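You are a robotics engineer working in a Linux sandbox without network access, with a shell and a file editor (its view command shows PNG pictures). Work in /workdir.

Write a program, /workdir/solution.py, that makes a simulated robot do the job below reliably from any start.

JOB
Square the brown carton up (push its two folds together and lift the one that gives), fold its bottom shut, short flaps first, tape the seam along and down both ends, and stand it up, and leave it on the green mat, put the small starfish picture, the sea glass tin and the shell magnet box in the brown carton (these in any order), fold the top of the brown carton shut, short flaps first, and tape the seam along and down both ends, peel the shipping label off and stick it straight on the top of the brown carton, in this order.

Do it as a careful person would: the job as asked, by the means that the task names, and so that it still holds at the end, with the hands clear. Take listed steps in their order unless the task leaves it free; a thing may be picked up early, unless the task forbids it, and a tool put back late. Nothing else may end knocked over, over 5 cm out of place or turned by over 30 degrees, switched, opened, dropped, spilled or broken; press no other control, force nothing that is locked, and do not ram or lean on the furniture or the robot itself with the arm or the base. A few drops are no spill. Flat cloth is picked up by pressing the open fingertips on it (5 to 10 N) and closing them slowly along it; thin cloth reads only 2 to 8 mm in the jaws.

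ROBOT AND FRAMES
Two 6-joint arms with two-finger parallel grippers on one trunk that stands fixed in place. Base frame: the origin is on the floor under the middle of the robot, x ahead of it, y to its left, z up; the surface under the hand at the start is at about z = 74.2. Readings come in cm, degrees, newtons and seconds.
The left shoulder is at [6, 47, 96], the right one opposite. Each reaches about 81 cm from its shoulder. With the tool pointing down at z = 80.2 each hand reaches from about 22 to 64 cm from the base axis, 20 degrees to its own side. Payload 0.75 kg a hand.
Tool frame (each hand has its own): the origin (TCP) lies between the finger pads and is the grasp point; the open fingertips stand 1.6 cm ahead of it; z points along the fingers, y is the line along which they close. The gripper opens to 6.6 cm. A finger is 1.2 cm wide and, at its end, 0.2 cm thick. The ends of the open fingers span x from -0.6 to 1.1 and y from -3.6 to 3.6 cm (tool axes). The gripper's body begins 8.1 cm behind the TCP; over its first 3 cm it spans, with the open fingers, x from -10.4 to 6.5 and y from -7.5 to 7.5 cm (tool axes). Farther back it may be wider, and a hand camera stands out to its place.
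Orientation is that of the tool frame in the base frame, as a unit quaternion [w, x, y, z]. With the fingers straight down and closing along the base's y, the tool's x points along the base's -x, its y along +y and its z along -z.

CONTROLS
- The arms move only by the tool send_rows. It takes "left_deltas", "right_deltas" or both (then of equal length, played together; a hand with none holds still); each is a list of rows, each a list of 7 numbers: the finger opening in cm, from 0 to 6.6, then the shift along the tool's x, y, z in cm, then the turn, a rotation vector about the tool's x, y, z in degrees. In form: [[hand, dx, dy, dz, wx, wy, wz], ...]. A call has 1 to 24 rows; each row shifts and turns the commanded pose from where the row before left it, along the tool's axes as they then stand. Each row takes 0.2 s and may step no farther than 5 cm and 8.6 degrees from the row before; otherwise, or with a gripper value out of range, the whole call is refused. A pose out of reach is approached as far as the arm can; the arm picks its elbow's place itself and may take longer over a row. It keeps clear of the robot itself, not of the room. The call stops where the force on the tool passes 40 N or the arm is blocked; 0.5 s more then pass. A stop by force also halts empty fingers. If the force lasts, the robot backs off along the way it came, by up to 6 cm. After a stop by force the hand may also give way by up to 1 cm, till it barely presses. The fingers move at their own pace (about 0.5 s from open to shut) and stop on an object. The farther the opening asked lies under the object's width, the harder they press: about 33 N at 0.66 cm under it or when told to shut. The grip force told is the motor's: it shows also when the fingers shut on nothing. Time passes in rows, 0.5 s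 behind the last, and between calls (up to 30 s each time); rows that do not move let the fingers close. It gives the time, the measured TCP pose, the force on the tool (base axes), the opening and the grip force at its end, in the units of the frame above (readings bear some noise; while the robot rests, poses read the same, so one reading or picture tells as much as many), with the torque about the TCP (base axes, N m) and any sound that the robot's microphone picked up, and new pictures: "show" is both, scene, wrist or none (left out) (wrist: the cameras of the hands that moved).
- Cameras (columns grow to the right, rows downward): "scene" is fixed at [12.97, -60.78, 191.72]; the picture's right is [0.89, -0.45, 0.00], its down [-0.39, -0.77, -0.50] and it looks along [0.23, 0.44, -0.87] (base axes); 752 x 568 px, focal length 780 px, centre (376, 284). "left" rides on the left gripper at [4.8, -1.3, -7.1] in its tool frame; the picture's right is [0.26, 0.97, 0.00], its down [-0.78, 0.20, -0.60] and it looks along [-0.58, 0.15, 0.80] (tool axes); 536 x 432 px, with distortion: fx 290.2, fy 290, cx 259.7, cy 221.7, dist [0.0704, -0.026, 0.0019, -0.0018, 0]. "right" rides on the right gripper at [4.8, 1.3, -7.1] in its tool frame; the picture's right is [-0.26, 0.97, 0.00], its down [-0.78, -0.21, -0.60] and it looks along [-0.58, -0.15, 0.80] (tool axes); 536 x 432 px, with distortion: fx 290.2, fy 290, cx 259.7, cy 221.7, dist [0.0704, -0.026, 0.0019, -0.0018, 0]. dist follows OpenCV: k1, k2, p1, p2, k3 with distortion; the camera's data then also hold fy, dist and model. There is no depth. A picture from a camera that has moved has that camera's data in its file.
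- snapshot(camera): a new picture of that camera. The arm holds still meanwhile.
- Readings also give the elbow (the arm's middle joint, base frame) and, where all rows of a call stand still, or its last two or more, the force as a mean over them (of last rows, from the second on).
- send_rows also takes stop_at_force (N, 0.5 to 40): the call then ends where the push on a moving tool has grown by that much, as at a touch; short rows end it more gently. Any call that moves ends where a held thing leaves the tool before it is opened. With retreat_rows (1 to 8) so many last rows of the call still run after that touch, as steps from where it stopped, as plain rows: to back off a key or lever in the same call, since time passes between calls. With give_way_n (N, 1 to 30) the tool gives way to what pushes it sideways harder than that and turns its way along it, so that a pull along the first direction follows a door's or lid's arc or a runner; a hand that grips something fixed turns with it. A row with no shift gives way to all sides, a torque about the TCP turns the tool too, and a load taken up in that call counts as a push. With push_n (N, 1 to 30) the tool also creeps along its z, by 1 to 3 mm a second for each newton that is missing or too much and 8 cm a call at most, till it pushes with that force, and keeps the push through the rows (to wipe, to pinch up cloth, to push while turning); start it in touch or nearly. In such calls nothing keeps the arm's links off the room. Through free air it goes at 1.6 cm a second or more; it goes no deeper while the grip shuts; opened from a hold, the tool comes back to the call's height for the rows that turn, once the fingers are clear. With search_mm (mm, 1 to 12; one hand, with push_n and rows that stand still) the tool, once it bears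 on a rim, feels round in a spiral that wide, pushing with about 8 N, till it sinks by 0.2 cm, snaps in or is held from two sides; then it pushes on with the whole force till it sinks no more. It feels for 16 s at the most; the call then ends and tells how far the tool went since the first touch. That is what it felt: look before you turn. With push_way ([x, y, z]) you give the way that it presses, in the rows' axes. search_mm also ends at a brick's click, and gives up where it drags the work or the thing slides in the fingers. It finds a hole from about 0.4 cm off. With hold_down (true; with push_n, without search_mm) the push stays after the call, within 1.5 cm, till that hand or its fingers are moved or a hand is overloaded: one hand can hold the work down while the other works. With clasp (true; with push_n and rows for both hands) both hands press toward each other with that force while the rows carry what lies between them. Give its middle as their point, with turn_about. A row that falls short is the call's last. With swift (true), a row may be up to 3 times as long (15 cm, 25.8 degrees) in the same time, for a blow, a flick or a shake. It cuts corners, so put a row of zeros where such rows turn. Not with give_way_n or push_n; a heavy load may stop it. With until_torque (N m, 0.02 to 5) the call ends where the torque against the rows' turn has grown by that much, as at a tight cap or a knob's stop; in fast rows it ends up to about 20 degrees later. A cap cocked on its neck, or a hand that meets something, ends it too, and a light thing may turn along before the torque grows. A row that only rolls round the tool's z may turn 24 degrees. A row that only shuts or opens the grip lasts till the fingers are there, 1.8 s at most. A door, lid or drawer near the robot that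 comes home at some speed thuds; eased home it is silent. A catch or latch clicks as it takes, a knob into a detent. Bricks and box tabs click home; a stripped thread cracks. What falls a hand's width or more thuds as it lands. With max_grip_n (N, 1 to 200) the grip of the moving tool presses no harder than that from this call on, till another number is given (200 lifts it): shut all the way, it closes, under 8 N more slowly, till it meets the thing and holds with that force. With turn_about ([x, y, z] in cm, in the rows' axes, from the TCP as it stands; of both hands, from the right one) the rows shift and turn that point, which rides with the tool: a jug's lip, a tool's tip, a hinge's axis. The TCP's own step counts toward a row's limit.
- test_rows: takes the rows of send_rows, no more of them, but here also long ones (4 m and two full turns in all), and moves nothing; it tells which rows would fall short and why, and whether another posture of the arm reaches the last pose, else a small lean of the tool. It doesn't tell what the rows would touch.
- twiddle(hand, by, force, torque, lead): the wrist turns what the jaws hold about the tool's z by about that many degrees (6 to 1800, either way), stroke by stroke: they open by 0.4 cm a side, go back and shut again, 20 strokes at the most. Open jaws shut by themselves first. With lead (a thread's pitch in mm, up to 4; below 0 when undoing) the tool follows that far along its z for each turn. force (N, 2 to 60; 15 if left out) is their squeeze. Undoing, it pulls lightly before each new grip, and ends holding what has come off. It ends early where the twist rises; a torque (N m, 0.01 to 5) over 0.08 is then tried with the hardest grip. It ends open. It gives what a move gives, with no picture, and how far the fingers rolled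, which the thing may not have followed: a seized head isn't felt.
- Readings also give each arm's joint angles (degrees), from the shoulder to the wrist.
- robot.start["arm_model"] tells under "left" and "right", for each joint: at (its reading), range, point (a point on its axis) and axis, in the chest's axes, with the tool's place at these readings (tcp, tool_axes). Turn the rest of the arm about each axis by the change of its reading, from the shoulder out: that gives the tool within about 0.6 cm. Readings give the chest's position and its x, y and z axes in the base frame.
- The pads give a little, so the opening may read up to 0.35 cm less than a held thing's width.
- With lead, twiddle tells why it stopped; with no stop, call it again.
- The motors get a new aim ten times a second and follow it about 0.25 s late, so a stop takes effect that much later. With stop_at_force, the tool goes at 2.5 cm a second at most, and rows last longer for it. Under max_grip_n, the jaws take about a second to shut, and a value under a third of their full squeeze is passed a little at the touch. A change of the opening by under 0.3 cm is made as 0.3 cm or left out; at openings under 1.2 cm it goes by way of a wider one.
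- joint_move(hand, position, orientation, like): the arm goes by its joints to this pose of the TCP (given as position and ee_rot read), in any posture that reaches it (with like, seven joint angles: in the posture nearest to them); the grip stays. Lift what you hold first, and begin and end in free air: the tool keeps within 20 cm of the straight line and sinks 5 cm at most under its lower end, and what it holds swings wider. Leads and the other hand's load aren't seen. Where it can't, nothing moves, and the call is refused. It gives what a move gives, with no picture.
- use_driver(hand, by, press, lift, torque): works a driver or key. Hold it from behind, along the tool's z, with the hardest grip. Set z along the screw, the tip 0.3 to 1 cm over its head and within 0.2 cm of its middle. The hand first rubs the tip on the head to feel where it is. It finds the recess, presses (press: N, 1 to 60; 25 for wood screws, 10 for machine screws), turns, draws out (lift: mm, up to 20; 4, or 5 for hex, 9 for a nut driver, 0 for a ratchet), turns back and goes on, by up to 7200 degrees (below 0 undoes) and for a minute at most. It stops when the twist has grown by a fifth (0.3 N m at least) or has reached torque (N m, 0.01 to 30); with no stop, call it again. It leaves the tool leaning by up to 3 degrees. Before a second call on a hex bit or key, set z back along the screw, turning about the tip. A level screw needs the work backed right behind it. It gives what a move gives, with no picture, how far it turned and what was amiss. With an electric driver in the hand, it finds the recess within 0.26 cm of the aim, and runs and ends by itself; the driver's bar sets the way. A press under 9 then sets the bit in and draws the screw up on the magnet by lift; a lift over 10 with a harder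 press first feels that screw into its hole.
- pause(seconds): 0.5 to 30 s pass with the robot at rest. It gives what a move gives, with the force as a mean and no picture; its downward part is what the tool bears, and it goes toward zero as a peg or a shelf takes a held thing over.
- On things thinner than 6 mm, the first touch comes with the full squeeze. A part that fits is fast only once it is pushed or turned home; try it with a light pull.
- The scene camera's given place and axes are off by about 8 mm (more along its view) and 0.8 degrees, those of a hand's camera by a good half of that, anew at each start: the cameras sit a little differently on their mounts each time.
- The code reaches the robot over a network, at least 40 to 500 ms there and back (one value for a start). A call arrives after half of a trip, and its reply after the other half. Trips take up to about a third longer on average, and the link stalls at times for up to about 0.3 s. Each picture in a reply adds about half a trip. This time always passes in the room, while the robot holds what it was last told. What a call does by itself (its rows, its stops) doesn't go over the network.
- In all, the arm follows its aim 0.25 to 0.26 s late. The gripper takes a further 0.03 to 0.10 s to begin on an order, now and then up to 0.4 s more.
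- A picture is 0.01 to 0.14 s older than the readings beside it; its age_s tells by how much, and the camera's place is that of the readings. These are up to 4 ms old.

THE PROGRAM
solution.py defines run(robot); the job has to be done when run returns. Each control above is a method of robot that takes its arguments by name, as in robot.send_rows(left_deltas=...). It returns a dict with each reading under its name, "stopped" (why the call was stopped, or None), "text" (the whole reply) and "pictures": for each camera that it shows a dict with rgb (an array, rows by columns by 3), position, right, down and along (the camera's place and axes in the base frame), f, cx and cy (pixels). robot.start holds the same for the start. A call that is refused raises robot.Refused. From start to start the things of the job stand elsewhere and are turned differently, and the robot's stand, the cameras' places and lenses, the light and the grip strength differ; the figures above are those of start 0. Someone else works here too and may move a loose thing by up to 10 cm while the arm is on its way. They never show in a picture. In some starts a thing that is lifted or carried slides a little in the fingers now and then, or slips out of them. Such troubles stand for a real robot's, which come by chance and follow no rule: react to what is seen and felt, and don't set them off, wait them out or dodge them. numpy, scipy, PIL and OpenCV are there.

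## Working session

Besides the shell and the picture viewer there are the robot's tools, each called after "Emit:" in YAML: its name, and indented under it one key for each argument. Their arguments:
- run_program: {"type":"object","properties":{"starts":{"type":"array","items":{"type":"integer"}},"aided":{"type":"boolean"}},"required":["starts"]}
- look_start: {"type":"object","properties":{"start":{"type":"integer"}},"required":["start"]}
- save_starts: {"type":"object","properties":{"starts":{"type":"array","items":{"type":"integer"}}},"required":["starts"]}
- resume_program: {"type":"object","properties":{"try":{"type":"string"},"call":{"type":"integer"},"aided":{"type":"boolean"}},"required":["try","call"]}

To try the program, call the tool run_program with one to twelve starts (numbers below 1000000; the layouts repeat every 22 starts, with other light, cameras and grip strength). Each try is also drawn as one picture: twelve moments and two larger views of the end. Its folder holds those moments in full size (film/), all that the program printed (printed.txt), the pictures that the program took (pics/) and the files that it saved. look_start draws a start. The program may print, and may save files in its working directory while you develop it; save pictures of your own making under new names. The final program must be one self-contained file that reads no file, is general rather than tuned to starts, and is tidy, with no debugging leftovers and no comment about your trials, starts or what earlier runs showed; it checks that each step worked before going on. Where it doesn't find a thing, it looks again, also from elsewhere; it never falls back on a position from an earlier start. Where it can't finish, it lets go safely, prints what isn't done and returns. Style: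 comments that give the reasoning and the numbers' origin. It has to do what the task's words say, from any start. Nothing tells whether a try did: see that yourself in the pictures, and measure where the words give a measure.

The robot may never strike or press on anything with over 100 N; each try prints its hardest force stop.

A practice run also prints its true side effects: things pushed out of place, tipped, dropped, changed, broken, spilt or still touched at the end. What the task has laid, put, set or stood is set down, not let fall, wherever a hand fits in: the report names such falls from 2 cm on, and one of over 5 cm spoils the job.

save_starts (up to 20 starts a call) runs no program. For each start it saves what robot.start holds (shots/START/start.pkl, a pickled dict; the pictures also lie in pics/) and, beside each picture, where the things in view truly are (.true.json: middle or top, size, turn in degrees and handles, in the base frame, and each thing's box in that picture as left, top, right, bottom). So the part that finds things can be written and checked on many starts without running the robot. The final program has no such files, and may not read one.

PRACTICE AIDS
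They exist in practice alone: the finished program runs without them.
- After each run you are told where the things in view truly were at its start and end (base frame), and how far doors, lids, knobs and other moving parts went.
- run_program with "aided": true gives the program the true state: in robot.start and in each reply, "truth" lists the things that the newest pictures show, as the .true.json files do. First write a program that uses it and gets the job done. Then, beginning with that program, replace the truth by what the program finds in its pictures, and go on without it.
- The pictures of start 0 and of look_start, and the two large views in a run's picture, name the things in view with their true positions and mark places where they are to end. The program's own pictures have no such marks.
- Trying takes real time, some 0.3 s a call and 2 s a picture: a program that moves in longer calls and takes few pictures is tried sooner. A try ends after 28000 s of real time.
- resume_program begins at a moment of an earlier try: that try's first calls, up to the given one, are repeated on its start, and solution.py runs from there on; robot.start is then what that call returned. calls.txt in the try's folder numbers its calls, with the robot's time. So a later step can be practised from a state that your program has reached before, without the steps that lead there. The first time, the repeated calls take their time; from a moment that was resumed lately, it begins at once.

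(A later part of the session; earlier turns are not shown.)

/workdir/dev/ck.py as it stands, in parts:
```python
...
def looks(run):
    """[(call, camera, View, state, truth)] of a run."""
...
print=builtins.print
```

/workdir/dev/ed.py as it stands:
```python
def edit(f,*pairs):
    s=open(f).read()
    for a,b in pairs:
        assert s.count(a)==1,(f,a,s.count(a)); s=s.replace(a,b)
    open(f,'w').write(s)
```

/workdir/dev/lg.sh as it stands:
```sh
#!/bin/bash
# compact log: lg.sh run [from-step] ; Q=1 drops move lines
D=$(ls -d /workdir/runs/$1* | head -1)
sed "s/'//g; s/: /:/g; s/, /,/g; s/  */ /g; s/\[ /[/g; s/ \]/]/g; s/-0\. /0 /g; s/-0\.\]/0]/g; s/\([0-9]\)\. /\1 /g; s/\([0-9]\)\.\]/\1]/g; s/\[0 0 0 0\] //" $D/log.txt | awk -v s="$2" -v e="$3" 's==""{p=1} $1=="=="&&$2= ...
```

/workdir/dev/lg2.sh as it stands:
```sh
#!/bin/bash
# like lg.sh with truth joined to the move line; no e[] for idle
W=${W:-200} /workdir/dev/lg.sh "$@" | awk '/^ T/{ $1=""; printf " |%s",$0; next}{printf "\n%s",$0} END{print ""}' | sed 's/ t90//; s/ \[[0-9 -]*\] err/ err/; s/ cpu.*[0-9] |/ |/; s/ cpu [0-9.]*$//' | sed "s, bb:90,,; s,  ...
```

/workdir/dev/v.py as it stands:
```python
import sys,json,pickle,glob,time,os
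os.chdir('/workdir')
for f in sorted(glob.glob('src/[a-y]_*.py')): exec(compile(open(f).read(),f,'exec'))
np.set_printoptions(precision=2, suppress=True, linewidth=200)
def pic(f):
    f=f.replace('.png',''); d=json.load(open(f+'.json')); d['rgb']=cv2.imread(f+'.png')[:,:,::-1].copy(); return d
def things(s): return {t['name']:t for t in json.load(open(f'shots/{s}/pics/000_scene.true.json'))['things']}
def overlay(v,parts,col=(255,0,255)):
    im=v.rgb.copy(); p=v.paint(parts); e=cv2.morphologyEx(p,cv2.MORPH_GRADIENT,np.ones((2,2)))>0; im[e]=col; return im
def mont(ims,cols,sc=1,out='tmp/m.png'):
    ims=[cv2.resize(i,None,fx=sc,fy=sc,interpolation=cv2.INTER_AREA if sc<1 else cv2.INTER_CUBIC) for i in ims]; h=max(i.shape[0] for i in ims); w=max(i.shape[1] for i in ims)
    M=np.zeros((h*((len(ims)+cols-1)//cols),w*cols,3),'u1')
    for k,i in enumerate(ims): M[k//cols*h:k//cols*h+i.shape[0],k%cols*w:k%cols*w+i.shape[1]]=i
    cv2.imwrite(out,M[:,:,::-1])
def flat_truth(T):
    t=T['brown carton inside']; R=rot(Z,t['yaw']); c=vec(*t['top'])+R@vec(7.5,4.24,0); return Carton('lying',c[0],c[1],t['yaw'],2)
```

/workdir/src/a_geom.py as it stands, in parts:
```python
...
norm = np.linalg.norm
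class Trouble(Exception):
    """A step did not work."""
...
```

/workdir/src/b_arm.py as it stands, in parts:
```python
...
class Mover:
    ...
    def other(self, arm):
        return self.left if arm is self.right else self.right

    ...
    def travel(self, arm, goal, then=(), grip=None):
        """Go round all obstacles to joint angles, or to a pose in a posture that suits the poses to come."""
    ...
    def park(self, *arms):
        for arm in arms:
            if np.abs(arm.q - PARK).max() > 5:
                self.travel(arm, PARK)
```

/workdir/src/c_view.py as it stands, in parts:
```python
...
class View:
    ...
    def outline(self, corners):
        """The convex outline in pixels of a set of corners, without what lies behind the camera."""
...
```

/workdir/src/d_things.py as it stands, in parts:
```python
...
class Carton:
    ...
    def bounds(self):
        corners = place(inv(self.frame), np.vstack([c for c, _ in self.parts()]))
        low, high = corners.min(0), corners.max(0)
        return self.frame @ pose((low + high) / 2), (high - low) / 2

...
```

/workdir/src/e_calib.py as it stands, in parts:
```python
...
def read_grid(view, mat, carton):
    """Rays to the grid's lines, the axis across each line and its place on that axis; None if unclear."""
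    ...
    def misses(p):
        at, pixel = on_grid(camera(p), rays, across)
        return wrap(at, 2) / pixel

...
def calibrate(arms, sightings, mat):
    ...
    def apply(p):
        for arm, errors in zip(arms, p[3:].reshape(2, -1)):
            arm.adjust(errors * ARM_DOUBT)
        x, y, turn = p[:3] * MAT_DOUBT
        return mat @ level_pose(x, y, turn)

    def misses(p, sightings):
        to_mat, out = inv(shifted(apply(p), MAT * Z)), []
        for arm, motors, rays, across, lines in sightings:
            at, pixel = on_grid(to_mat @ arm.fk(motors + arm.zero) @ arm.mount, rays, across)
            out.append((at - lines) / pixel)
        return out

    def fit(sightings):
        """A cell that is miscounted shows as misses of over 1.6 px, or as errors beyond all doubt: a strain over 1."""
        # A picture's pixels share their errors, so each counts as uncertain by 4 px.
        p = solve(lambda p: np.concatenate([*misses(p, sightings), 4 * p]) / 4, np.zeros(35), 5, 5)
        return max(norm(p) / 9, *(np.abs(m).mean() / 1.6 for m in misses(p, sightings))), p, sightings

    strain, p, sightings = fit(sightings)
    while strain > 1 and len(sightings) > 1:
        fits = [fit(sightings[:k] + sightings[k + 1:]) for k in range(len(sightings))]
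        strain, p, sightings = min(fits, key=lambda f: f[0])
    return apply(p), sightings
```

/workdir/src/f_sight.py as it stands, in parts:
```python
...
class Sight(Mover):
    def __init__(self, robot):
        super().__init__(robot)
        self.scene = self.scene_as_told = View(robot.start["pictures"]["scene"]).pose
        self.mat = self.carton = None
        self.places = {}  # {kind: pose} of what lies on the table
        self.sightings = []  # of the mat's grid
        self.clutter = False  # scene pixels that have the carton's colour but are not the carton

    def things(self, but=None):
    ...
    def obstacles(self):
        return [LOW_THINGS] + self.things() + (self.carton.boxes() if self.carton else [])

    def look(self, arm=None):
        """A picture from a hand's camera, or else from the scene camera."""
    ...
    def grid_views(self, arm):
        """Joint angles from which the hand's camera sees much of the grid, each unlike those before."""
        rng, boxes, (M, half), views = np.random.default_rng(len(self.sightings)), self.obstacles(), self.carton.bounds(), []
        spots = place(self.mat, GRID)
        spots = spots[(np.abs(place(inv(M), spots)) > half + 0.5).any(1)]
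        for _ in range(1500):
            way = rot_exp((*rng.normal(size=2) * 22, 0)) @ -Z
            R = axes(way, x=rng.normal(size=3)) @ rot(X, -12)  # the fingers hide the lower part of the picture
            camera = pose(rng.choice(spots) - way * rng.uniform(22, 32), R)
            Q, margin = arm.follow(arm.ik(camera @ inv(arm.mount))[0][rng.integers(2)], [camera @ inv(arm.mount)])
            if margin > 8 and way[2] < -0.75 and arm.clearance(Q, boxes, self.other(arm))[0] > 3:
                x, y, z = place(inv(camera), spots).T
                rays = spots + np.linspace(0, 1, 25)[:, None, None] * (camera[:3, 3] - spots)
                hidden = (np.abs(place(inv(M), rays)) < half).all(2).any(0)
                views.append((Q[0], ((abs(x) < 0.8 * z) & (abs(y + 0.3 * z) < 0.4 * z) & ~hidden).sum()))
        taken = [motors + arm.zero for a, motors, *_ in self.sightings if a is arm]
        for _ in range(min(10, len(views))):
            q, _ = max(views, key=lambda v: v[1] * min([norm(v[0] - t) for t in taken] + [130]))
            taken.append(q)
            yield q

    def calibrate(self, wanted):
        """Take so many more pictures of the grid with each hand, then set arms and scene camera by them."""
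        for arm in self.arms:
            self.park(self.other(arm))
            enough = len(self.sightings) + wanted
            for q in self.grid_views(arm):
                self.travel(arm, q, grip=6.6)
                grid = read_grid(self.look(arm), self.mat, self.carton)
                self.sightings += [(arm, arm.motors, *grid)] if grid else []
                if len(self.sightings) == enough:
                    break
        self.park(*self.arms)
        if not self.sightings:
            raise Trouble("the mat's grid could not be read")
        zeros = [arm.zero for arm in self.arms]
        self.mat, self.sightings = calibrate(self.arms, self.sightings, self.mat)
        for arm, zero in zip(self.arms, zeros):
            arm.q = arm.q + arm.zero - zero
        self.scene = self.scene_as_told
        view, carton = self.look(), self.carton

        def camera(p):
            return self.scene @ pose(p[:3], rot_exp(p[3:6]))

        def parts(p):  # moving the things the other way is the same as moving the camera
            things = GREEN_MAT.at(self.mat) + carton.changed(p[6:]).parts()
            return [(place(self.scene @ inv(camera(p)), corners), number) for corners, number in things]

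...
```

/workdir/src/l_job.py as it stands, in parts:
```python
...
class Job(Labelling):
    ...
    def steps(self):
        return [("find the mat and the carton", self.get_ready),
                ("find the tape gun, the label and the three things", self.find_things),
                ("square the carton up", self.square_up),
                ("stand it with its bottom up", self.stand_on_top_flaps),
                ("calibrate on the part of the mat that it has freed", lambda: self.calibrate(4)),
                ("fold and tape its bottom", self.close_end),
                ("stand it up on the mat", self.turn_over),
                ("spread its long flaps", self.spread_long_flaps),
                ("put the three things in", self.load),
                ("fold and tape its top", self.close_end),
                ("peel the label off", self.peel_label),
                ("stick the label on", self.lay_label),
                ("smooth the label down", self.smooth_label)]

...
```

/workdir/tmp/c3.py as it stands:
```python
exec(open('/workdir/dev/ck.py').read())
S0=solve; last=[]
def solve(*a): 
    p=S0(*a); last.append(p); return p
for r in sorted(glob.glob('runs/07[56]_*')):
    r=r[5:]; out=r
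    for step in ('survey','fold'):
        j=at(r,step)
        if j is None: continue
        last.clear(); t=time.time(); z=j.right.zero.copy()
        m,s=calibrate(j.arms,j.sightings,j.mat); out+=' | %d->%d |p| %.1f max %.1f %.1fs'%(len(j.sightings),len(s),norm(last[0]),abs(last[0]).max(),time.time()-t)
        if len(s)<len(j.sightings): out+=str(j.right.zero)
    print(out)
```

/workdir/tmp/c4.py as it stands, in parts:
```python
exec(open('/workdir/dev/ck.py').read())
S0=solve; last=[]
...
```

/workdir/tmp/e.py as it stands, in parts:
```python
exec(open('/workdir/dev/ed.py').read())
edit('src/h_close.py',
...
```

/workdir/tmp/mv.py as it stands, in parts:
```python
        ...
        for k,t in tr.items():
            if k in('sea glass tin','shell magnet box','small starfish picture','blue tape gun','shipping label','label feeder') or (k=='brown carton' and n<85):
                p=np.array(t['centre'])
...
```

```bash
cd /workdir; cat dev/ed.py; python3 - <<'E'
exec(open('dev/ed.py').read())
edit('src/e_calib.py',('''        """A cell that is miscounted shows as misses of over 1.6 px, or as errors beyond all doubt: a strain over 1."""
''',''),
('''        return max(norm(p) / 9, *(np.abs(m).mean() / 1.6 for m in misses(p, sightings))), p, sightings

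    strain, p, sightings = fit(sightings)
    while strain > 1 and len(sightings) > 1:
        fits = [fit(sightings[:k] + sightings[k + 1:]) for k in range(len(sightings))]
        strain, p, sightings = min(fits, key=lambda f: f[0])
    return apply(p), sightings
''','''        return p @ p + 10 * max(np.abs(m).mean() for m in misses(p, sightings)) ** 2, p, sightings

    # A sound sighting adds under 10 to the fit's strain, one whose cell is miscounted 30 or more.
    strain, p, sightings = fit(sightings)
    while len(sightings) > 1:
        eased = min((fit(sightings[:k] + sightings[k + 1:]) for k in range(len(sightings))), key=lambda f: f[0])
        if eased[0] > strain - 15:
            break
        strain, p, sightings = eased
    return apply(p), sightings
'''))
edit('src/f_sight.py',('''    def calibrate(self, wanted):
        """Take so many more pictures of the grid with each hand, then set arms and scene camera by them."""
        for arm in self.arms:
            self.park(self.other(arm))
            enough = len(self.sightings) + wanted
            for q in self.grid_views(arm):
                self.travel(arm, q, grip=6.6)
                grid = read_grid(self.look(arm), self.mat, self.carton)
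                self.sightings += [(arm, arm.motors, *grid)] if grid else []
                if len(self.sightings) == enough:
                    break
        self.park(*self.arms)
        if not self.sightings:
            raise Trouble("the mat's grid could not be read")
        zeros = [arm.zero for arm in self.arms]
        self.mat, self.sightings = calibrate(self.arms, self.sightings, self.mat)
        for arm, zero in zip(self.arms, zeros):
            arm.q = arm.q + arm.zero - zero
        self.scene = self.scene_as_told
''','''    def calibrate_arms(self, wanted):
        """Take pictures of the grid till each hand has about so many that agree."""
        def missing(arm):
            return wanted - sum(sighting[0] is arm for sighting in self.sightings)

        for _ in range(3):
            for arm in filter(missing, self.arms):
                for q in self.grid_views(arm):
                    self.travel(arm, q, grip=6.6)
                    grid = read_grid(self.look(arm), self.mat, self.carton)
                    self.sightings += [(arm, arm.motors, *grid)] if grid else []
                    if not missing(arm):
                        break
                self.park(arm)
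            if self.sightings:
                zeros = [arm.zero for arm in self.arms]
                self.mat, self.sightings = calibrate(self.arms, self.sightings, self.mat)
                for arm, zero in zip(self.arms, zeros):
                    arm.q = arm.q + arm.zero - zero
            if max(map(missing, self.arms)) <= 1:
                return
        if max(map(missing, self.arms)) > wanted - 3:
            raise Trouble("the mat's grid could not be read")

    def calibrate(self, wanted):
        """The arms by the grid, and then the scene camera by the mat's outline."""
        self.calibrate_arms(wanted)
        self.scene = self.scene_as_told
'''),
('''        rng, boxes, (M, half), views = np.random.default_rng(len(self.sightings)), self.obstacles(), self.carton.bounds(), []
''','''        rng, boxes, (M, half), views = self.rng, self.obstacles(), self.carton.bounds(), []
'''),
('''        self.sightings = []  # of the mat's grid
''','''        self.sightings = []  # of the mat's grid
        self.rng = np.random.default_rng(0)
'''))
edit('src/l_job.py',('self.calibrate(4)','self.calibrate(9)'))
E
python3 tmp/c3.py | grep -v '10->10.*18->18'
```

```text
def edit(f,*pairs):
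    s=open(f).read()
    for a,b in pairs:
        assert s.count(a)==1,(f,a,s.count(a)); s=s.replace(a,b)
    open(f,'w').write(s)
075_start10 | 9->9 |p| 3.6 max 1.3 1.9s | 17->17 |p| 3.8 max 1.4 6.1s
075_start9 | 10->9 |p| 7.1 max 5.0 3.1s[-0.1 -0.2 -0.4  0.6  0.   2.9] | 18->17 |p| 7.4 max 3.8 9.4s[-0.1 -0.1 -0.5  0.6  0.   2.8]
076_start17 | 8->8 |p| 5.1 max 2.2 1.7s | 16->16 |p| 5.6 max 2.1 5.2s
076_start31 | 8->7 |p| 18.0 max 15.4 1.7s[-0.1  0.  -0.2  0.5 -0.   2.4]
```

```bash
cd /workdir; W=220 dev/lg2.sh 076_start32 tape2 | cut -c1-230 | head -80
```

```text
== tape2 call 593 t 1283
 spot tape gun 0.84 [62.5 -42] -1 err [-0.2 0] -0
600 r[59.2 -44.1 78.1] e[0 -0.1 0.1] F[0 -1 1] g5 | bt:90 ft:90 lt:90 C[47.7,-0.8,79.2] y-47
601 r[59.1 -43.4 74.9] e[-0.1 0 -0.1] F[0 0 1] g5
602 r[59.2 -43.5 74.9] e[0 -0.1 -0.1] F[2 -2 9] g2.2
603 r[76.7 -50.7 84.5] e[-0.1 -0.3 -1] F[0 -1 -6] g2.2 | bt:90 ft:90 lt:90 C[47.7,-0.8,79.2] y-47 G[0.2 0.3 -0.2] tw1,-5
 in hand [0 0 -0.5] [0 5.1 0] agree 0.70 | bt:90 ft:90 lt:90 rt:90 C[47.7,-0.8,79.2] y-47 G[0.4 -0.1 -0.3] tw1,1
609 r[53.4 -18.4 88.4] e[-0.2 0.1 0.4] F[-4 0 -2] g2.2 | bt:90 ft:90 lt:90 rt:90 C[47.7,-0.8,79.2] y-47 G[0.3 -0.0 -0.2] tw2,1
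 carton [42.2 -5.9] turn -47.6 skew 90 err [0.0 0.0] turn -0.3 skew 0 agree 0.96 misfit 5338 | bt:90 ft:90 lt:90 rt:90 C[47.7,-0.8,79.2] y-47 G[0.3 -0.0 -0.2] tw1,2
612 r[52.2 -16.9 80.3] e[0.1 0 0.6] F[1 0 -3] g2.2 | bt:90 ft:90 lt:90 rt:90 C[47.7,-0.8,79.2] y-47 G[0.3 0.0 -0.3] tw1,1
616 r[51.8 -16.5 79.7] e[0.2 -0.2 -0.1] F[4 0 -7] g2.2 | bt:90 ft:90 lt:90 rt:90 C[47.7,-0.8,79.2] y-47 G[0.3 0.0 -0.4] tw1,1
617 r[51.6 -16.3 79.7] e[0.2 -0.2 -0.1] F[4 0 -6] g2.2 | bt:90 ft:90 lt:90 rt:90 C[47.7,-0.8,79.2] y-47 G[0.2 0.1 -0.3] tw1,1
618 r[51.3 -16 79.8] e[0.1 -0.2 0] F[3 0 -6] g2.2 | bt:90 ft:90 lt:90 rt:90 C[47.7,-0.8,79.2] y-47 G[0.2 -0.0 -0.3] tw2,1
619 r[51.1 -15.7 79.8] e[0.2 -0.2 0] F[3 1 -6] g2.2 | bt:90 ft:90 lt:90 rt:90 C[47.7,-0.8,79.2] y-47 G[0.3 0.0 -0.4] tw1,1
620 r[50.9 -15.5 79.8] e[0.2 -0.2 0] F[3 0 -6] g2.2 | bt:90 ft:90 lt:90 rt:90 C[47.7,-0.8,79.2] y-47 G[0.3 0.0 -0.3] tw1,2
621 r[50.6 -15.2 79.7] e[0.2 -0.2 -0.1] F[4 -1 -7] g2.2 | bt:90 ft:90 lt:90 rt:90 C[47.7,-0.8,79.2] y-47 G[0.1 0.1 -0.4] tw1,1
622 r[50.8 -15.3 79.7] e[0.6 -0.5 0] F[5 -2 -8] g2.2 | bt:90 ft:90 lt:90 rt:90 C[47.7,-0.8,79.2] y-47 G[0.3 -0.0 -0.3] tw2,1
623 r[50.7 -15.2 79.7] e[0.8 -0.7 -0.1] F[5 -2 -7] g2.2 | bt:90 ft:90 lt:90 rt:90 C[47.7,-0.8,79.2] y-47 G[0.3 0.0 -0.3] tw2,1
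624 !! heard:rip,snap,rip
624 r[50.5 -15.2 79.9] e[0 -0.1 0.1] F[4 -5 -5] g2.2 | bt:90 ft:90 lt:90 rt:90 C[47.7,-0.8,79.2] y-47 G[0.4 0.1 -0.3] tw3,1
625 !! heard:snap,rip
625 r[50.5 -14.9 81.1] e[0 0.1 0.3] F[3 -4 -8] g2.2 | bt:90 ft:90 lt:90 rt:90 C[47.7,-0.8,79.2] y-47 G[0.2 0.2 -0.4] tw5,0
626 !! heard:rip
626 r[50.6 -15 84] e[0.1 0.1 0.3] F[3 -4 -6] g2.2 | bt:90 ft:90 lt:90 rt:90 C[47.7,-0.8,79.2] y-47 G[0.2 0.2 -0.3] tw4,1
627 r[50.6 -14.8 85.5] e[0.1 0.2 1] F[4 -2 -5] g2.2 | bt:90 ft:90 lt:90 rt:90 C[47.7,-0.8,79.2] y-47 G[0.3 0.2 -0.3] tw4,1
628 r[50 -14.4 86.4] e[-0.3 0.5 0.8] F[3 1 -7] g2.2 | bt:90 ft:90 lt:90 rt:90 C[47.7,-0.8,79.2] y-47 G[0.3 0.1 -0.3] tw4,1
629 r[49.2 -13.6 86] e[-0.4 0.4 0.3] F[4 0 -5] g2.2 | bt:90 ft:90 lt:90 rt:90 C[47.7,-0.8,79.2] y-47 G[0.4 0.0 -0.3] tw1,1
630 !! heard:rip
630 r[48.4 -12.8 85.7] e[-0.4 0.4 0.4] F[5 0 0] g2.2 | bt:90 ft:90 lt:90 rt:90 C[47.7,-0.8,79.2] y-47 G[0.3 0.0 -0.3] tw2,0
631 !! heard:rip,rip,rip
631 r[42.6 -6.7 85.8] e[-0.6 0.4 0.4] F[2 1 1] g2.2 | bt:90 ft:90 lt:90 rt:90 C[47.7,-0.8,79.2] y-47 G[0.4 -0.0 -0.2] tw1,1
632 !! heard:rip
632 r[41.7 -5.6 85.8] e[-0.4 0.4 0.5] F[3 1 -1] g2.2 | bt:90 ft:90 lt:90 rt:90 C[47.7,-0.8,79.2] y-47 G[0.5 -0.0 -0.3] tw1,0
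633 r[41.7 -5.7 85.7] e[-0.4 0.3 0.3] F[1 1 -1] g2.2 | bt:90 ft:90 lt:90 rt:90 C[47.7,-0.8,79.2] y-47 G[0.3 -0.1 -0.4] tw1,0
634 l[37 0 84.8] e[0 0.4 -0.3] F[1 1 -2] g6.6 | bt:90 ft:90 lt:90 rt:90 C[47.7,-0.8,79.2] y-47 G[0.3 0.0 -0.3] tw1,1
635 l[34.2 2.6 91.1] e[-0.1 0 0] F[2 -3 -1] g6.6 | bt:90 ft:90 lt:90 rt:90 C[47.7,-0.8,79.2] y-47 G[0.3 0.0 -0.3] tw1,0
636 l[46.3 -2.3 88.5] e[0.1 -0.1 0.6] F[-4 4 0] g1.8
638 l[46.2 -2.3 84.7] e[0 -0.1 0.3] F[1 0 1] g0 | bt:90 ft:90 lt:90 rt:90 C[47.7,-0.8,79.2] y-47 G[0.3 0.1 -0.2] tw1,0
639 l[46.2 -2.4 84.6] e[0 -0.2 0.2] F[3 -2 21] g0
 carton [42.1 -6.0] turn -47.9 skew 90 err [-0.0 -0.0] turn -0.6 skew 0 agree 0.96 misfit 2182
642 !! heard:rip,rip
642 r[37.6 -1.1 85.8] e[-0.3 0.2 0.4] F[-1 -3 0] g2.2 | bt:90 ft:90 lt:90 rt:90 C[47.7,-0.8,79.2] y-47 G[0.4 0.1 -0.3] tw1,0
643 !! heard:rip,rip
643 r[33.7 2.5 85.3] e[-1.3 0.7 -0.3] F[-2 -4 -2] g2.2 | bt:90 ft:90 lt:90 rt:90 C[47.7,-0.8,79.2] y-47 G[0.5 0.1 -0.3] tw1,1
644 r[33.8 2.6 85.2] e[-1.1 0.5 -0.5] F[-2 -4 -2] g2.2
645 r[33.2 3.5 84.7] e[-0.7 0.4 -0.5] F[-1 -3 -3] g2.2 | bt:90 ft:90 lt:90 rt:90 C[47.7,-0.8,79.2] y-47 G[0.4 -0.0 -0.3] tw1,0
646 r[32.8 4.4 83.6] e[-0.1 0.2 0.2] F[0 -3 -3] g2.2 | bt:90 ft:90 lt:90 rt:90 C[47.7,-0.8,79.2] y-47 G[0.4 -0.0 -0.3] tw0,1
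647 r[33.2 3.7 83.1] e[-0.3 0.1 -0.3] F[0 4 -7] g2.2 | bt:90 ft:90 lt:90 rt:90 C[47.7,-0.8,79.2] y-47 G[0.5 0.0 -0.3] tw1,1
648 r[33.2 3.7 83.1] e[-0.5 0.3 -0.3] F[-1 5 -5] g2.2 | bt:90 ft:90 lt:90 rt:90 C[47.7,-0.8,79.2] y-47 G[0.5 0.0 -0.4] tw1,0
649 r[33.2 3.7 83] e[-0.7 0.6 -0.3] F[-3 5 -6] g2.2 | bt:90 ft:90 lt:90 rt:90 C[47.7,-0.8,79.2] y-47 G[0.5 0.1 -0.3] tw1,1
650 !! heard:rip
650 r[33.3 3.5 83.2] e[-0.2 0 0] F[-3 2 -3] g2.2 | bt:90 ft:90 lt:90 rt:90 C[47.7,-0.8,79.2] y-47 G[0.5 -0.1 -0.3] tw0,0
651 !! heard:rip,snap,rip
651 r[33.6 3.7 79.2] e[0.1 0.1 -0.1] F[-3 1 -1] g2.2 | bt:90 ft:90 lt:90 rt:90 C[47.7,-0.8,79.2] y-47 G[0.5 -0.0 -0.3] tw-1,1
652 r[32.6 4.5 79.1] e[-0.2 0.2 -0.1] F[1 4 -6] g2.2 | bt:90 ft:90 lt:90 rt:90 C[47.7,-0.8,79.2] y-47 G[0.5 0.0 -0.3] tw-1,1
653 r[29 8.7 79.4] e[-0.1 0.3 -0.1] F[0 4 -6] g2.2 | bt:90 ft:90 lt:90 rt:90 C[47.7,-0.8,79.2] y-47 G[0.4 -0.0 -0.3] tw-0,1
654 !! heard:snap
654 r[27.4 10.4 80] e[-0.1 0.2 -0.1] F[0 5 -7] g2.2 | bt:90 ft:90 lt:90 rt:90 C[47.7,-0.8,79.2] y-47 G[0.5 -0.1 -0.3] tw-1,1
655 l[45.9 -2.3 85] e[-0.4 0 -0.2] F[0 0 -1] g0 | bt:90 ft:90 lt:90 rt:90 C[47.7,-0.8,79.2] y-47 G[0.5 -0.0 -0.4] tw-0,0
656 l[44.7 4.5 90.7] e[-0.1 -0.1 -0.3] F[4 -3 -1] g0 r[30.8 6.7 91] e[0 0.2 0] F[2 4 -5] g2.2 | bt:90 ft:90 lt:90 rt:90 C[47.7,-0.8,79.2] y-47 G[0.4 0.1 -0.3] tw0,1
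659 !! heard:thud
659 STOP stopped in row 9 (right hand):the held thing left the tool; the commanded pose is now the measured one
660 r[48.8 -30.6 111.3] e[0.1 -0.1 0.1] F[-1 0 -1] g5 | bt:90 ft:90 lt:90 rt:90 C[47.7,-0.8,79.2] y-47
 spot tape gun none 0.39
 spot tape gun none 0.47
 spot tape gun none 0.00
 spot tape gun none 0.44
 spot tape gun none 0.59
 spot tape gun none 0.14
 spot tape gun none 0.30
 spot tape gun none 0.34
 spot tape gun none 0.40
 spot tape gun none 0.36
 spot tape gun none 0.28
TROUBLE close_end _tape tape_up put_gun_back bring_gun_home survey Trouble the tape gun was not found
701 l[44.5 4.8 90.9] e[-0.1 0.1 -0.2] F[3 -1 0] g2
702 l[44.8 9.7 95] e[-0.1 0 -1.1] F[4 -2 -1] g2
703 r[30.6 -51.2 106.5] e[0 -0.1 -0.4] F[0 1 1] g6.6
704 r[33.9 -52.6 112.7] e[0.2 0 -0.4] F[-2 2 -2] g6.6
```

```bash
cd /workdir; ls runs/076_start32 runs/076_start32/film; python3 - <<'E'
exec(open('/workdir/dev/ck.py').read())
L=looks('076_start32'); ims=[]
for n,cam,make,st,tr in L:
    if 659<n<690:
        v=make(); im=v.rgb.copy(); cv2.putText(im,'%d %s'%(n,cam),(5,25),0,0.8,(255,255,0),2); ims.append(cv2.resize(im,(536,432))); print(n,cam,{k:v for k,v in tr.get('blue tape gun',{}).items() if k in('centre','yaw','tilt','handles')})
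mont(ims[:6],3,1)
E
```

```text
runs/076_start32:
calls.txt
ck_0.pkl
ck_126.pkl
ck_149.pkl
ck_192.pkl
ck_317.pkl
ck_393.pkl
ck_421.pkl
ck_546.pkl
ck_67.pkl
ck_82.pkl
film
film.png
log.txt
looks.pkl
pics
printed.txt
solution.py

runs/076_start32/film:
00_0s.png
01_96s.png
02_330s.png
03_575s.png
04_767s.png
05_893s.png
06_1072s.png
07_1142s.png
08_1271s.png
09_1446s.png
10_1683s.png
11_1811s.png
663 right {'centre': [67.2, -37.1, 78.7], 'yaw': np.float64(-80.34028621411717), 'tilt': 86, 'handles': [[65.6, -28.2, 75.9]]}
668 scene {}
671 right {'centre': [67.2, -37.1, 78.7], 'yaw': np.float64(-80.34028621411717), 'tilt': 86, 'handles': [[65.6, -28.2, 75.9]]}
674 right {'centre': [67.2, -37.1, 78.7], 'yaw': np.float64(-80.34028621411717), 'tilt': 86, 'handles': [[65.6, -28.2, 75.9]]}
677 right {'centre': [67.2, -37.1, 78.7], 'yaw': np.float64(-80.34028621411717), 'tilt': 86, 'handles': [[65.6, -28.2, 75.9]]}
680 right {}
683 right {'centre': [67.2, -37.1, 78.7], 'yaw': np.float64(-80.34028621411717), 'tilt': 86, 'handles': [[65.6, -28.2, 75.9]]}
686 right {'centre': [67.2, -37.1, 78.7], 'yaw': np.float64(-80.34028621411717), 'tilt': 86, 'handles': [[65.6, -28.2, 75.9]]}
689 right {}
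```

View /workdir/tmp/m.png

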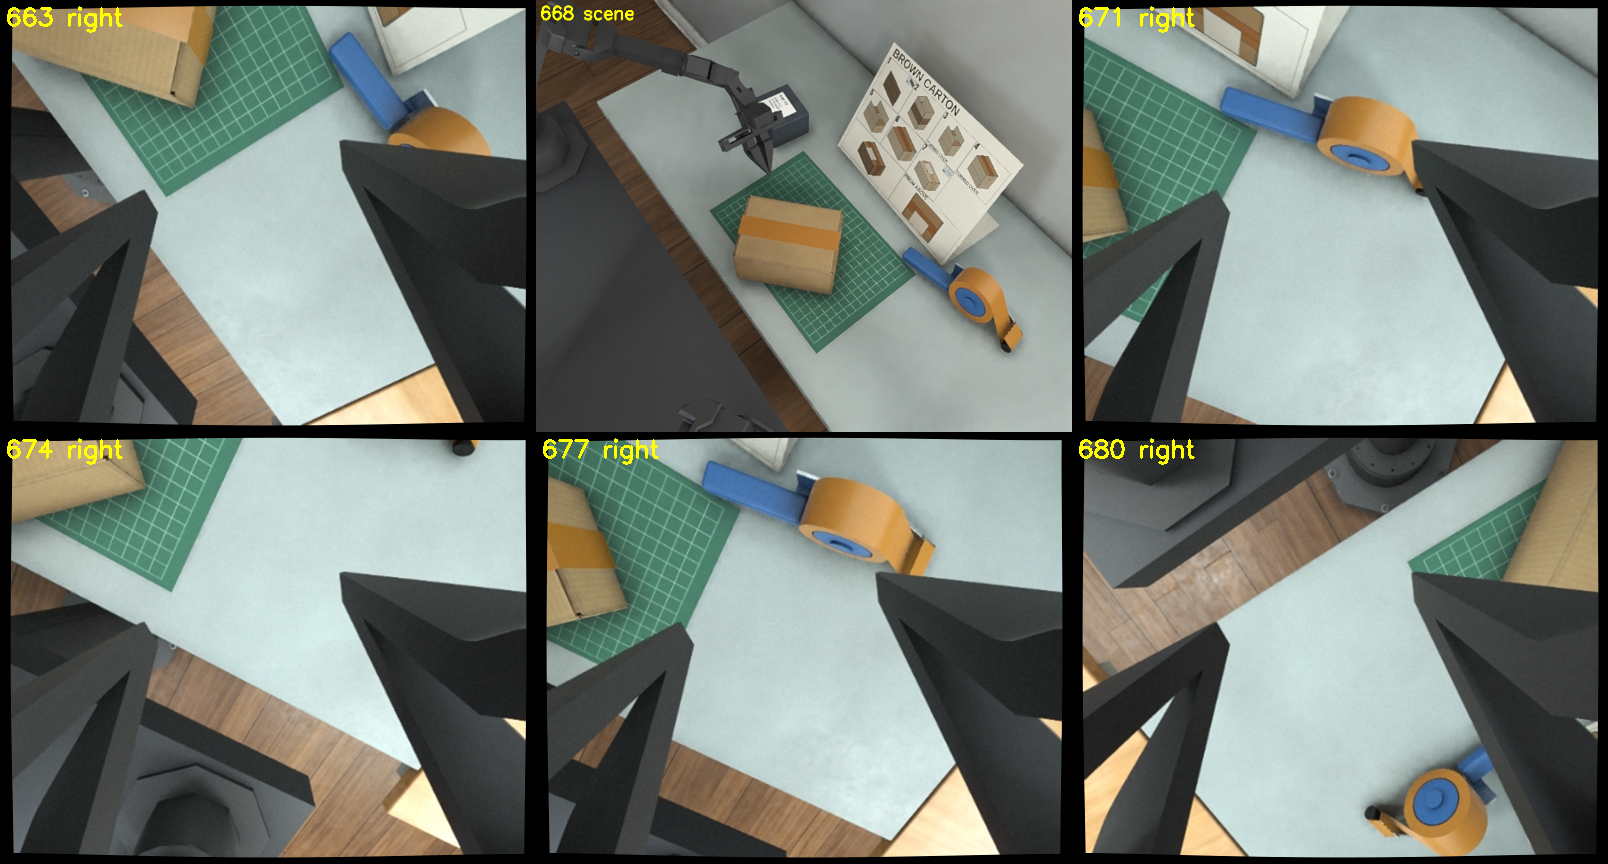

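```bash
cd /workdir; for r in runs/07[4-6]_*; do grep -H -A1 'thud\|held thing left' $r/log.txt | cut -c6-190 | head -6; done; grep -h "^==" runs/07[45]_start10/log.txt runs/07[45]_start0/log.txt | tr '\n' ' '
```

```text
074_start0/log.txt:258 STOP stopped in row 20 (right hand): the held thing left the tool; the commanded pose is now the measured one
074_start0/log.txt-258  r[ 64.7 -41.6  85.8] e[0.  0.3 0.4] F[-1  0  0] g0
074_start10/log.txt:433 !! heard: thud
074_start10/log.txt:433 STOP stopped in row 5 (left hand): the held thing left the tool; the commanded pose is now the measured one
074_start10/log.txt-439  l[41.8  1.8 95.5] e[ 0.   0.2 -0.5] F[ 4 -4  1] g1

074_start10/log.txt:468 STOP stopped in row 4 (left hand): the held thing left the tool; the commanded pose is now the measured one
074_start10/log.txt-468  l[51.5 19.3 82.6] e[-0.1  0.1 -0.5] F[-1  0  0] g0.63
074_start3/log.txt:134 !! heard: thud
074_start3/log.txt-134  l[45.8  5.1 81.6] e[ 0.1 -0.   0.1] F[-1  1  3] g0 r[ 35.6 -12.8  88.8] e[-0.1 -0.1 -0.4] F[-2 -1 -2] g0
076_start32/log.txt:659 !! heard: thud
076_start32/log.txt:659 STOP stopped in row 9 (right hand): the held thing left the tool; the commanded pose is now the measured one
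076_start32/log.txt-660  r[ 48.8 -30.6 111.3] e[ 0.1 -0.1  0.1] F[-1  0 -1] g5
076_start8/log.txt:481 STOP stopped in row 4 (left hand): the held thing left the tool; the commanded pose is now the measured one
076_start8/log.txt-481  l[54.1 34.4 81.9] e[ 0.  -0.1 -1.2] F[-2  0 -2] g2.8
== start call 0 t 0 == survey call 87 t 192 == square call 101 t 225 == stand call 145 t 316 == calib call 166 t 359 == fold call 203 t 441 == gun call 253 t 552 == tape call 262 t 570 == back call 317 t 678 == turn call 330 t 711 == spread call 390 t 819 == load call 419 t 894 == start call 0 t 0 == survey call 84 t 199 == square call 99 t 233 == stand call 143 t 324 == calib call 164 t 367 == fold call 209 t 466 == tape call 255 t 571 == turn call 336 t 734 == spread call 412 t 861 == load call 445 t 939 == start call 0 t 0 == survey call 69 t 146 == square call 80 t 175 == stand call 124 t 262 == calib call 147 t 305 == fold call 192 t 396 == gun call 242 t 500 == tape call 259 t 535 == start call 0 t 0 == survey call 68 t 150 == square call 86 t 188 == stand call 128 t 272 == calib call 151 t 316 == fold call 189 t 406 == tape call 236 t 508 == turn call 324 t 682 == spread call 400 t 806 == load call 431 t 884 
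```

```bash
cd /workdir; W=220 dev/lg2.sh 076_start17 tape | sed 's/| .*G\[/G[/' | awk '$1>=291 || $1!~/^[0-9]/' | cut -c1-200 | head -90
```

```text
== tape call 263 t 589
 spot tape gun 0.78 [50.3 -40.4] 12 err [-0.3 -0.1] 0
 in hand [0 0 0] [0 5 0] agree 0.68 G[0.6 0.1 0.5] tw0,3
 carton [41.8 -7.3] turn -48.9 skew 90 err [0.3 0.3] turn -0.9 skew 3 agree 0.98 misfit 6573
291 r[50 -17.1 86.4] e[-0.5 0.1 -0.8] F[6 -3 -6] g2.2 G[0.5 0.1 0.4] tw1,2
292 r[49.9 -16.8 87.6] e[-0.5 0.4 -0.6] F[2 -4 -7] g2.2 G[0.5 0.3 0.5] tw3,3
293 !! heard:rip
293 r[50.1 -16.8 90.9] e[-0.4 0.4 -0.2] F[0 -4 -4] g2.2 G[0.4 0.3 0.5] tw3,3
294 r[50 -16.8 91.7] e[-0.5 0.3 -0.2] F[2 -2 -7] g2.2 G[0.5 0.3 0.4] tw3,3
295 r[49.9 -16.4 93.4] e[-0.4 0.7 0.2] F[4 0 -6] g2.2
296 !! heard:rip
296 r[49.6 -16.2 93] e[0.1 -0.1 -0.1] F[7 -4 -2] g2.2 G[0.5 0.2 0.5] tw2,2
297 r[49.6 -16.2 92.8] e[0.8 -0.9 0] F[8 -4 4] g2.2 G[0.6 0.2 0.5] tw2,3
298 !! heard:rip
298 r[45 -11.9 90.1] e[1.9 -3.2 -2.6] F[11 -7 -4] g2.9 G[0.1 1.6 0.3] tw22,-4
299 r[44.6 -11.4 89.8] e[2.9 -4.1 -2.9] F[14 -11 -5] g3 G[0.0 1.7 0.3] tw24,-4
300 STOP stopped in row 1 (right hand):the arm was blocked; the commanded pose is now the measured one
300 r[45 -12.1 89.6] e[3.2 -4.8 -3.2] F[2 -3 -4] g2.9 G[0.3 1.7 0.2] tw22,-4
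TROUBLE close_end _tape tape_up tape_seam press play Shortfall the arm was stopped:stopped in row 1 (right hand):the arm was blocked; the commanded pose is now the measured one
303 l[37.4 -0.7 92] e[0 0.1 0] F[1 -1 2] g6.6 G[0.8 1.6 0.1] tw16,-5
304 l[34.2 3.1 95.9] e[0 0.1 -1] F[2 -4 0] g6.6 G[1.9 0.3 -0.1] tw1,-8
305 r[46.9 -14.6 94.2] e[-0.2 -0.1 -1.5] F[1 0 -6] g2.2 G[1.7 0.1 -0.2] tw-0,-9
306 !! heard:snap
310 r[65.4 -42.2 76.6] e[0.2 0.2 0.4] F[3 0 -3] g2.2 G[1.5 0.0 0.4] tw1,-1
311 r[47.6 -42.3 75.3] e[0.1 0.1 0.3] F[3 0 -2] g5 | lw:88 C[29.3,-4.2,86.6] y-47
312 r[46.9 -43.6 81.9] e[-0.3 0.2 0] F[-1 0 -2] g5
 backed off 317
 carton [35.1 0.9] turn -46.7 skew 88 err [-0.0 0.1] turn 0.3 skew -0 agree 1.00 misfit 1547 | C[29.3,-4.2,86.6] y-47
 carton [31.7 0.3] turn -52.3 skew 88 err [0.0 0.1] turn 0.8 skew 0 agree 0.99 misfit 1452 | lw:87 C[25.4,-4.1,86.4] y-53 t89
 carton [31.4 0.1] turn -52.3 skew 88 err [0.1 0.1] turn -0.2 skew 0 agree 0.99 misfit 1709 | ft:3 lw:87 C[25.1,-4.4,86.4] y-52 t89
333 l[35.8 3.6 92] e[0.1 0.1 0.1] F[1 1 7] g0.01 r[27.1 -3.2 92] e[0.1 0.1 0.1] F[3 5 4] g0 | bt:-2 ft:5 lw:87 C[24.9,-4.6,86.4] y-53 t89
334 l[32.4 1.2 91.9] e[-0.6 -0.1 -0.5] F[2 -2 0] g0.02 r[29.4 -1.2 92] e[-0.3 0 -0.4] F[-1 2 2] g0 | bt:4 ft:-2 lw:87 C[26.0,-3.7,86.4] y-53 t89
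335 l[32.3 1.2 92] e[-0.7 -0.2 -0.4] F[2 -2 0] g0.01 r[29.6 -1.3 92.1] e[-0.1 -0.1 -0.3] F[0 1 -2] g0 | bt:3 lw:87 C[26.0,-3.7,86.4] y-53 t89
336 l[32.3 1.2 91.9] e[-0.6 -0.1 0] F[-2 3 12] g0.01 r[29.7 -1.3 92] e[0 -0.2 0.1] F[-2 -3 11] g0 | bt:2 lw:87 C[26.0,-3.7,86.4] y-53 t89
337 r[29.8 -1.3 92] e[0 -0.1 0.1] F[-1 -4 13] g0 | bt:3 ft:-2 lw:87 C[26.1,-3.6,86.4] y-53 t89
 carton [32.2 0.8] turn -52.7 skew 88 err [-0.1 0.1] turn 0.3 skew 0 agree 0.99 misfit 1761
340 l[35.2 3.2 100.3] e[-0.2 0.1 -0.6] F[-1 0 -2] g0.01
341 l[28.6 7.5 99.1] e[0 0 -0.3] F[2 -4 0] g6.6 | bt:4 ft:-2 lw:87 C[26.1,-3.6,86.4] y-53 t89
343 l[28.4 7.4 94.7] e[-0.3 -0.1 0.3] F[0 0 2] g6.6 | bt:4 ft:-3 lw:87 C[26.1,-3.6,86.4] y-53 t89
344 l[27.7 7.5 92] e[0 0.7 0.2] F[-3 11 22] g6.6
345 r[26.5 -3.7 95.9] e[-0.1 -0.1 -1] F[2 4 -1] g0 | ft:3 lw:87 C[25.5,-4.0,86.4] y-53 t89
== tape call 345 t 752
 spot tape gun 0.76 [51.4 -40] 15 err [-0.4 -0.2] 0
350 r[49 -42.7 78] e[0.2 0 0.1] F[1 0 2] g5
351 r[48.9 -42.3 75] e[0.3 -0.1 0] F[1 0 2] g5
355 r[48.7 -42.4 75.2] e[0 -0.2 0.1] F[-2 0 0] g2.2
356 r[67.3 -44.3 85.2] e[-0.2 -0.3 -0.3] F[0 0 -7] g2.2 G[0.8 0.0 -0.2] tw0,-4
 in hand [0 0 0] [0 5 0] agree 0.68 G[0.6 0.2 0.2] tw0,1
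366 r[42.5 -12.7 95.8] e[0 0 0.4] F[-3 -1 -3] g2.2 G[0.6 0.3 0.1] tw0,1
 carton [31.8 0.3] turn -52.9 skew 88 err [0.0 0.1] turn 0.1 skew 0 agree 0.94 misfit 6376 G[0.6 0.3 0.1] tw1,1
369 r[41.1 -11.8 87.7] e[0.4 -0.2 0.5] F[1 0 -2] g2.2 G[0.6 0.2 0.2] tw1,1
371 r[40.3 -10.9 86.9] e[0 0 -0.3] F[3 0 -5] g2.2 G[0.5 0.1 0.1] tw0,1
372 r[40 -10.7 86.8] e[-0.1 0 -0.4] F[3 1 -5] g2.2 G[0.6 0.2 0.2] tw0,2
373 r[39.7 -10.4 86.7] e[-0.1 0 -0.5] F[2 1 -6] g2.2 G[0.6 0.2 0.1] tw-0,2
374 r[39.5 -10.1 86.7] e[-0.1 0 -0.5] F[3 1 -7] g2.2 G[0.6 0.2 0.2] tw-0,1
375 r[39.5 -10 86.5] e[0.1 -0.2 -0.7] F[4 -1 -6] g2.2 G[0.5 0.1 0.1] tw-0,1
376 r[39.7 -9.9 86.5] e[0.5 -0.4 -0.7] F[5 -2 -7] g2.2 G[0.5 0.2 0.2] tw1,1
377 r[39.3 -9.9 86.5] e[-0.3 0.2 -0.7] F[5 -4 -6] g2.2 G[0.6 0.2 0.2] tw1,1
378 r[39 -9.8 87.5] e[-0.6 0.2 -0.7] F[2 -3 -7] g2.2 G[0.5 0.5 0.2] tw3,1
379 !! heard:rip
379 r[39.3 -9.8 90.6] e[-0.3 0.3 -0.5] F[3 -3 -7] g2.2 G[0.5 0.4 0.2] tw3,1
380 !! heard:rip
380 r[39.4 -9.8 91.9] e[-0.3 0.3 0] F[1 -3 -7] g2.2 G[0.5 0.4 0.1] tw3,1
381 r[39.3 -9.4 93.3] e[-0.2 0.5 0.3] F[0 -1 -6] g2.2 G[0.6 0.4 0.2] tw4,1
382 !! heard:rip
382 r[39.1 -9.1 93.1] e[0.3 -0.1 0] F[4 -4 -2] g2.2 G[0.6 0.4 0.1] tw2,1
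383 r[39.1 -8.9 92.9] e[1 -0.8 0.1] F[5 -6 4] g2.2 G[0.6 0.3 0.2] tw2,1
384 !! heard:rip
384 r[34.9 -4.3 90.1] e[1.9 -3 -2.7] F[4 -14 -4] g2.9 G[0.1 1.6 0.1] tw23,-2
385 r[34.7 -3.3 90.2] e[2.9 -3.6 -2.6] F[7 -17 -3] g3 G[-0.0 1.7 0.0] tw24,-3
386 r[34.7 -3.2 90.2] e[2.9 -3.5 -2.5] F[6 -15 -3] g3 G[0.1 1.7 0.1] tw24,-2
387 l[27.3 6.7 92.7] e[-0.4 0 0.1] F[0 0 -3] g6.6 G[2.3 -2.7 0.2] tw-7,-8
388 l[25.2 9.9 98.6] e[0 -0.1 0] F[2 -3 0] g6.6 G[2.3 -2.7 0.1] tw-7,-8
389 l[36 3.9 95.1] e[-0.2 0.3 -0.3] F[-3 2 -1] g2.4 G[2.2 -2.7 0.1] tw-7,-8
392 l[36.2 3.8 91.9] e[0 0.2 0.1] F[1 0 1] g0 G[2.2 -2.8 0.0] tw-7,-8
393 l[36.1 4.1 90.4] e[-0.1 0.5 -1.4] F[4 -4 10] g0 G[2.2 -2.8 0.0] tw-7,-8
 carton [34.8 17.5] turn -72.5 skew 88 err [4.9 1.1] turn -11.5 skew 0 agree 0.96 misfit 4385 G[2.2 -2.8 0.0] tw-7,-8
TROUBLE close_end _tape tape_up tape_seam roll go Trouble the path is out of the right arms range
398 l[36.1 4.1 90.2] e[0 0 -0.2] F[-2 -1 6] g2 G[2.6 -2.9 -0.0] tw-7,-8
399 l[36.8 8.9 94.5] e[0 0 -0.9] F[3 -2 -1] g2 G[2.7 -2.8 -0.0] tw-7,-8
400 !! heard:snap
400 r[31.7 -3.2 96.1] e[-0.2 0.1 -1.3] F[0 1 -6] g2.2 G[2.0 0.1 -0.5] tw-0,-9
407 r[66.7 -40.9 77] e[0.2 0.2 0.8] F[3 0 -4] g2.2 G[1.6 0.2 -0.1] tw1,-1
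408 r[48.9 -42.2 75.5] e[0.1 0 0.4] F[3 -1 -2] g5 | C[22.7,14.1,86.3] y-62 t89
409 r[48.5 -43.5 82] e[-0.1 0.1 0.1] F[0 0 -2] g5
 backed off 412
 carton [29.6 17.5] turn -63.0 skew 90 err [0.1 0.0] turn -0.9 skew 1 agree 0.99 misfit 2752 | C[22.7,14.1,86.3] y-62 t89
 carton [24.3 17.5] turn -85.6 skew 90 err [-0.6 -0.6] turn 4.4 skew -3 (stale) agree 0.99 misfit 2853 | lw:92 rt:-5
427 STOP stopped in row 2 (left hand):the force on the tool passed its limit at 45 N (the readings are from after the stop); the commanded
```

```bash
cd /workdir; cat tmp/mv.py; for r in 13 22; do W=220 dev/lg2.sh 076_start$r load fold2 | grep -B12 -A12 TROUBLE | cut -c1-170 | head -34; done
```

```text
import pickle,glob,numpy as np
for d in sorted(glob.glob('/workdir/runs/07[4-9]_*')+glob.glob('/workdir/runs/08*')):
    f=open(d+'/looks.pkl','rb'); last={}; held=set()
    while True:
        try: n,cam,P,c,st,arms,tr=pickle.load(f)
        except EOFError: break
        for k,t in tr.items():
            if k in('sea glass tin','shell magnet box','small starfish picture','blue tape gun','shipping label','label feeder') or (k=='brown carton' and n<85):
                p=np.array(t['centre'])
                if k not in held and k in last and np.linalg.norm(p-last[k])>2.5:
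                    if abs(p[2]-last[k][2])<0.15: print(d[-12:],n,k,last[k],p)
                    held.add(k)
                last[k]=p

== load call 510 t 1088
 spot starfish picture 0.80 [36.4 29] 47 err [-0.1 -0.1] -1
516 l[37 29 79.1] e[0.3 -0.3 0] F[1 -1 1] g6.6 | bt:-62 ft:-67 lw:88 C[45.7,2.9,79.2] y-86
519 l[36.9 29 76.2] e[0.5 0 1.1] F[-4 4 17] g6.5
520 STOP stopped in row 2 (left hand):the force on the tool passed its limit at 41 N (the readings are from after the stop); the commanded
TROUBLE load put_in pick_up settle play Trouble the arm was stopped:stopped in row 2 (left hand):the force on the tool passed its limit at 41 N (the readings are from aft
523 l[37.1 28.9 76.2] e[0.1 0 0] F[-1 0 4] g6.6
524 l[37.1 29.7 82.6] e[-0.2 0.2 -0.6] F[0 0 -3] g6.6
525 r[21.7 -74.3 94.9] e[-0.1 0.1 -0.3] F[0 1 0] g2
 backed off 527
 carton [38.3 1.8] turn -86.0 skew 92 err [0.2 -0.2] turn -0.0 skew 4 agree 0.92 misfit 2965 | C[45.7,2.9,79.2] y-86
 spot starfish picture 0.80 [43.4 29.9] 48 err [-0.2 -0.1] 0
 spot starfish picture 0.74 [43.2 29.7] 48 err [-0.4 -0.3] 0
544 l[42.3 28.8 78.9] e[-0.2 0 0] F[0 0 2] g6.6 | bt:-62 ft:-67 lw:88 C[45.7,2.9,79.2] y-86
547 l[43.3 29.6 75.3] e[0 0 0.2] F[-3 1 1] g6.6
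550 l[43.3 29.8 75.1] e[0.1 0.2 0] F[2 -1 2] g5.1
551 l[43.1 29.8 76.9] e[-0.1 0.2 -0.2] F[2 -1 -3] g5.1
552 l[42.9 29.9 82.7] e[-0.3 0.3 -0.4] F[0 1 -4] g5.1
453 l[30.8 25 82.9] e[-0.2 0.2 -0.2] F[-1 1 -4] g5.1
 carton [38.6 1.8] turn -86.1 skew 90 err [0.2 -0.2] turn 0.2 skew 2 agree 0.99 misfit 2100 | bt:-58 ft:-65 lw:88 C[46.0,2.8,79.2] y-86
458 l[38.6 1.7 96] e[-0.1 -0.1 0] F[-4 5 -2] g5.1
459 l[38.6 -4.4 79.5] e[-0.1 -0.3 0.2] F[-2 4 1] g5.1
463 l[39.1 -4.6 76.7] e[0 0.4 -0.3] F[-2 5 0] g5.1
465 l[39.2 -4.9 77] e[0.1 0 0] F[-2 4 1] g6.1
466 l[38.7 1.9 95.6] e[0.1 0.1 -0.3] F[0 0 -2] g6.1
 covered 42
 spot shell magnet box 0.78 [35.6 41.3] -60 err [-0.1 -0.1] -2
476 l[36.2 40.6 79.3] e[0.4 -0.4 0.3] F[1 0 2] g6.6 | bt:-58 ft:-65 lw:88 C[46.0,2.8,79.2] y-86
478 STOP stopped in row 6 (left hand):the force on the tool passed its limit at 46 N (the readings are from after the stop); the commanded
478 l[36.3 41.2 77.2] e[0.7 -0.1 2.1] F[-1 -1 6] g6.6
TROUBLE load put_in pick_up go play Trouble the arm was stopped:stopped in row 6 (left hand):the force on the tool passed its limit at 46 N (the readings are from after t
481 l[36.3 41.2 77.1] e[0 0 0] F[-2 -1 15] g6.5
482 l[36.1 40.6 83.7] e[-0.3 0 -0.5] F[0 1 -2] g6.6
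483 r[21.3 -73.9 95.3] e[-0.1 0.1 -0.2] F[1 -1 -1] g2
 backed off 484
 carton [38.5 1.7] turn -86.0 skew 92 err [0.1 -0.3] turn 0.3 skew 4 agree 0.91 misfit 6954 | C[46.0,2.8,79.2] y-86
 spot shell magnet box none 0.77
 spot shell magnet box 0.66 [42 41] -53 err [-0.2 0] 0
 spot shell magnet box 0.70 [41.7 41.2] -55 err [-0.5 0.2] -2
502 l[42.1 40.9 79.5] e[0.2 0 0.5] F[1 0 1] g6.6 | bt:-58 ft:-65 lw:88 C[46.0,2.8,79.2] y-86
504 l[41.7 41.2 75] e[0 0 -0.1] F[1 -1 1] g6.6
505 l[41.6 41.2 75] e[-0.1 0 -0.1] F[1 -1 6] g4.9
506 l[41.2 41.3 76.5] e[-0.4 0.1 -0.6] F[-1 0 -3] g4.9
```

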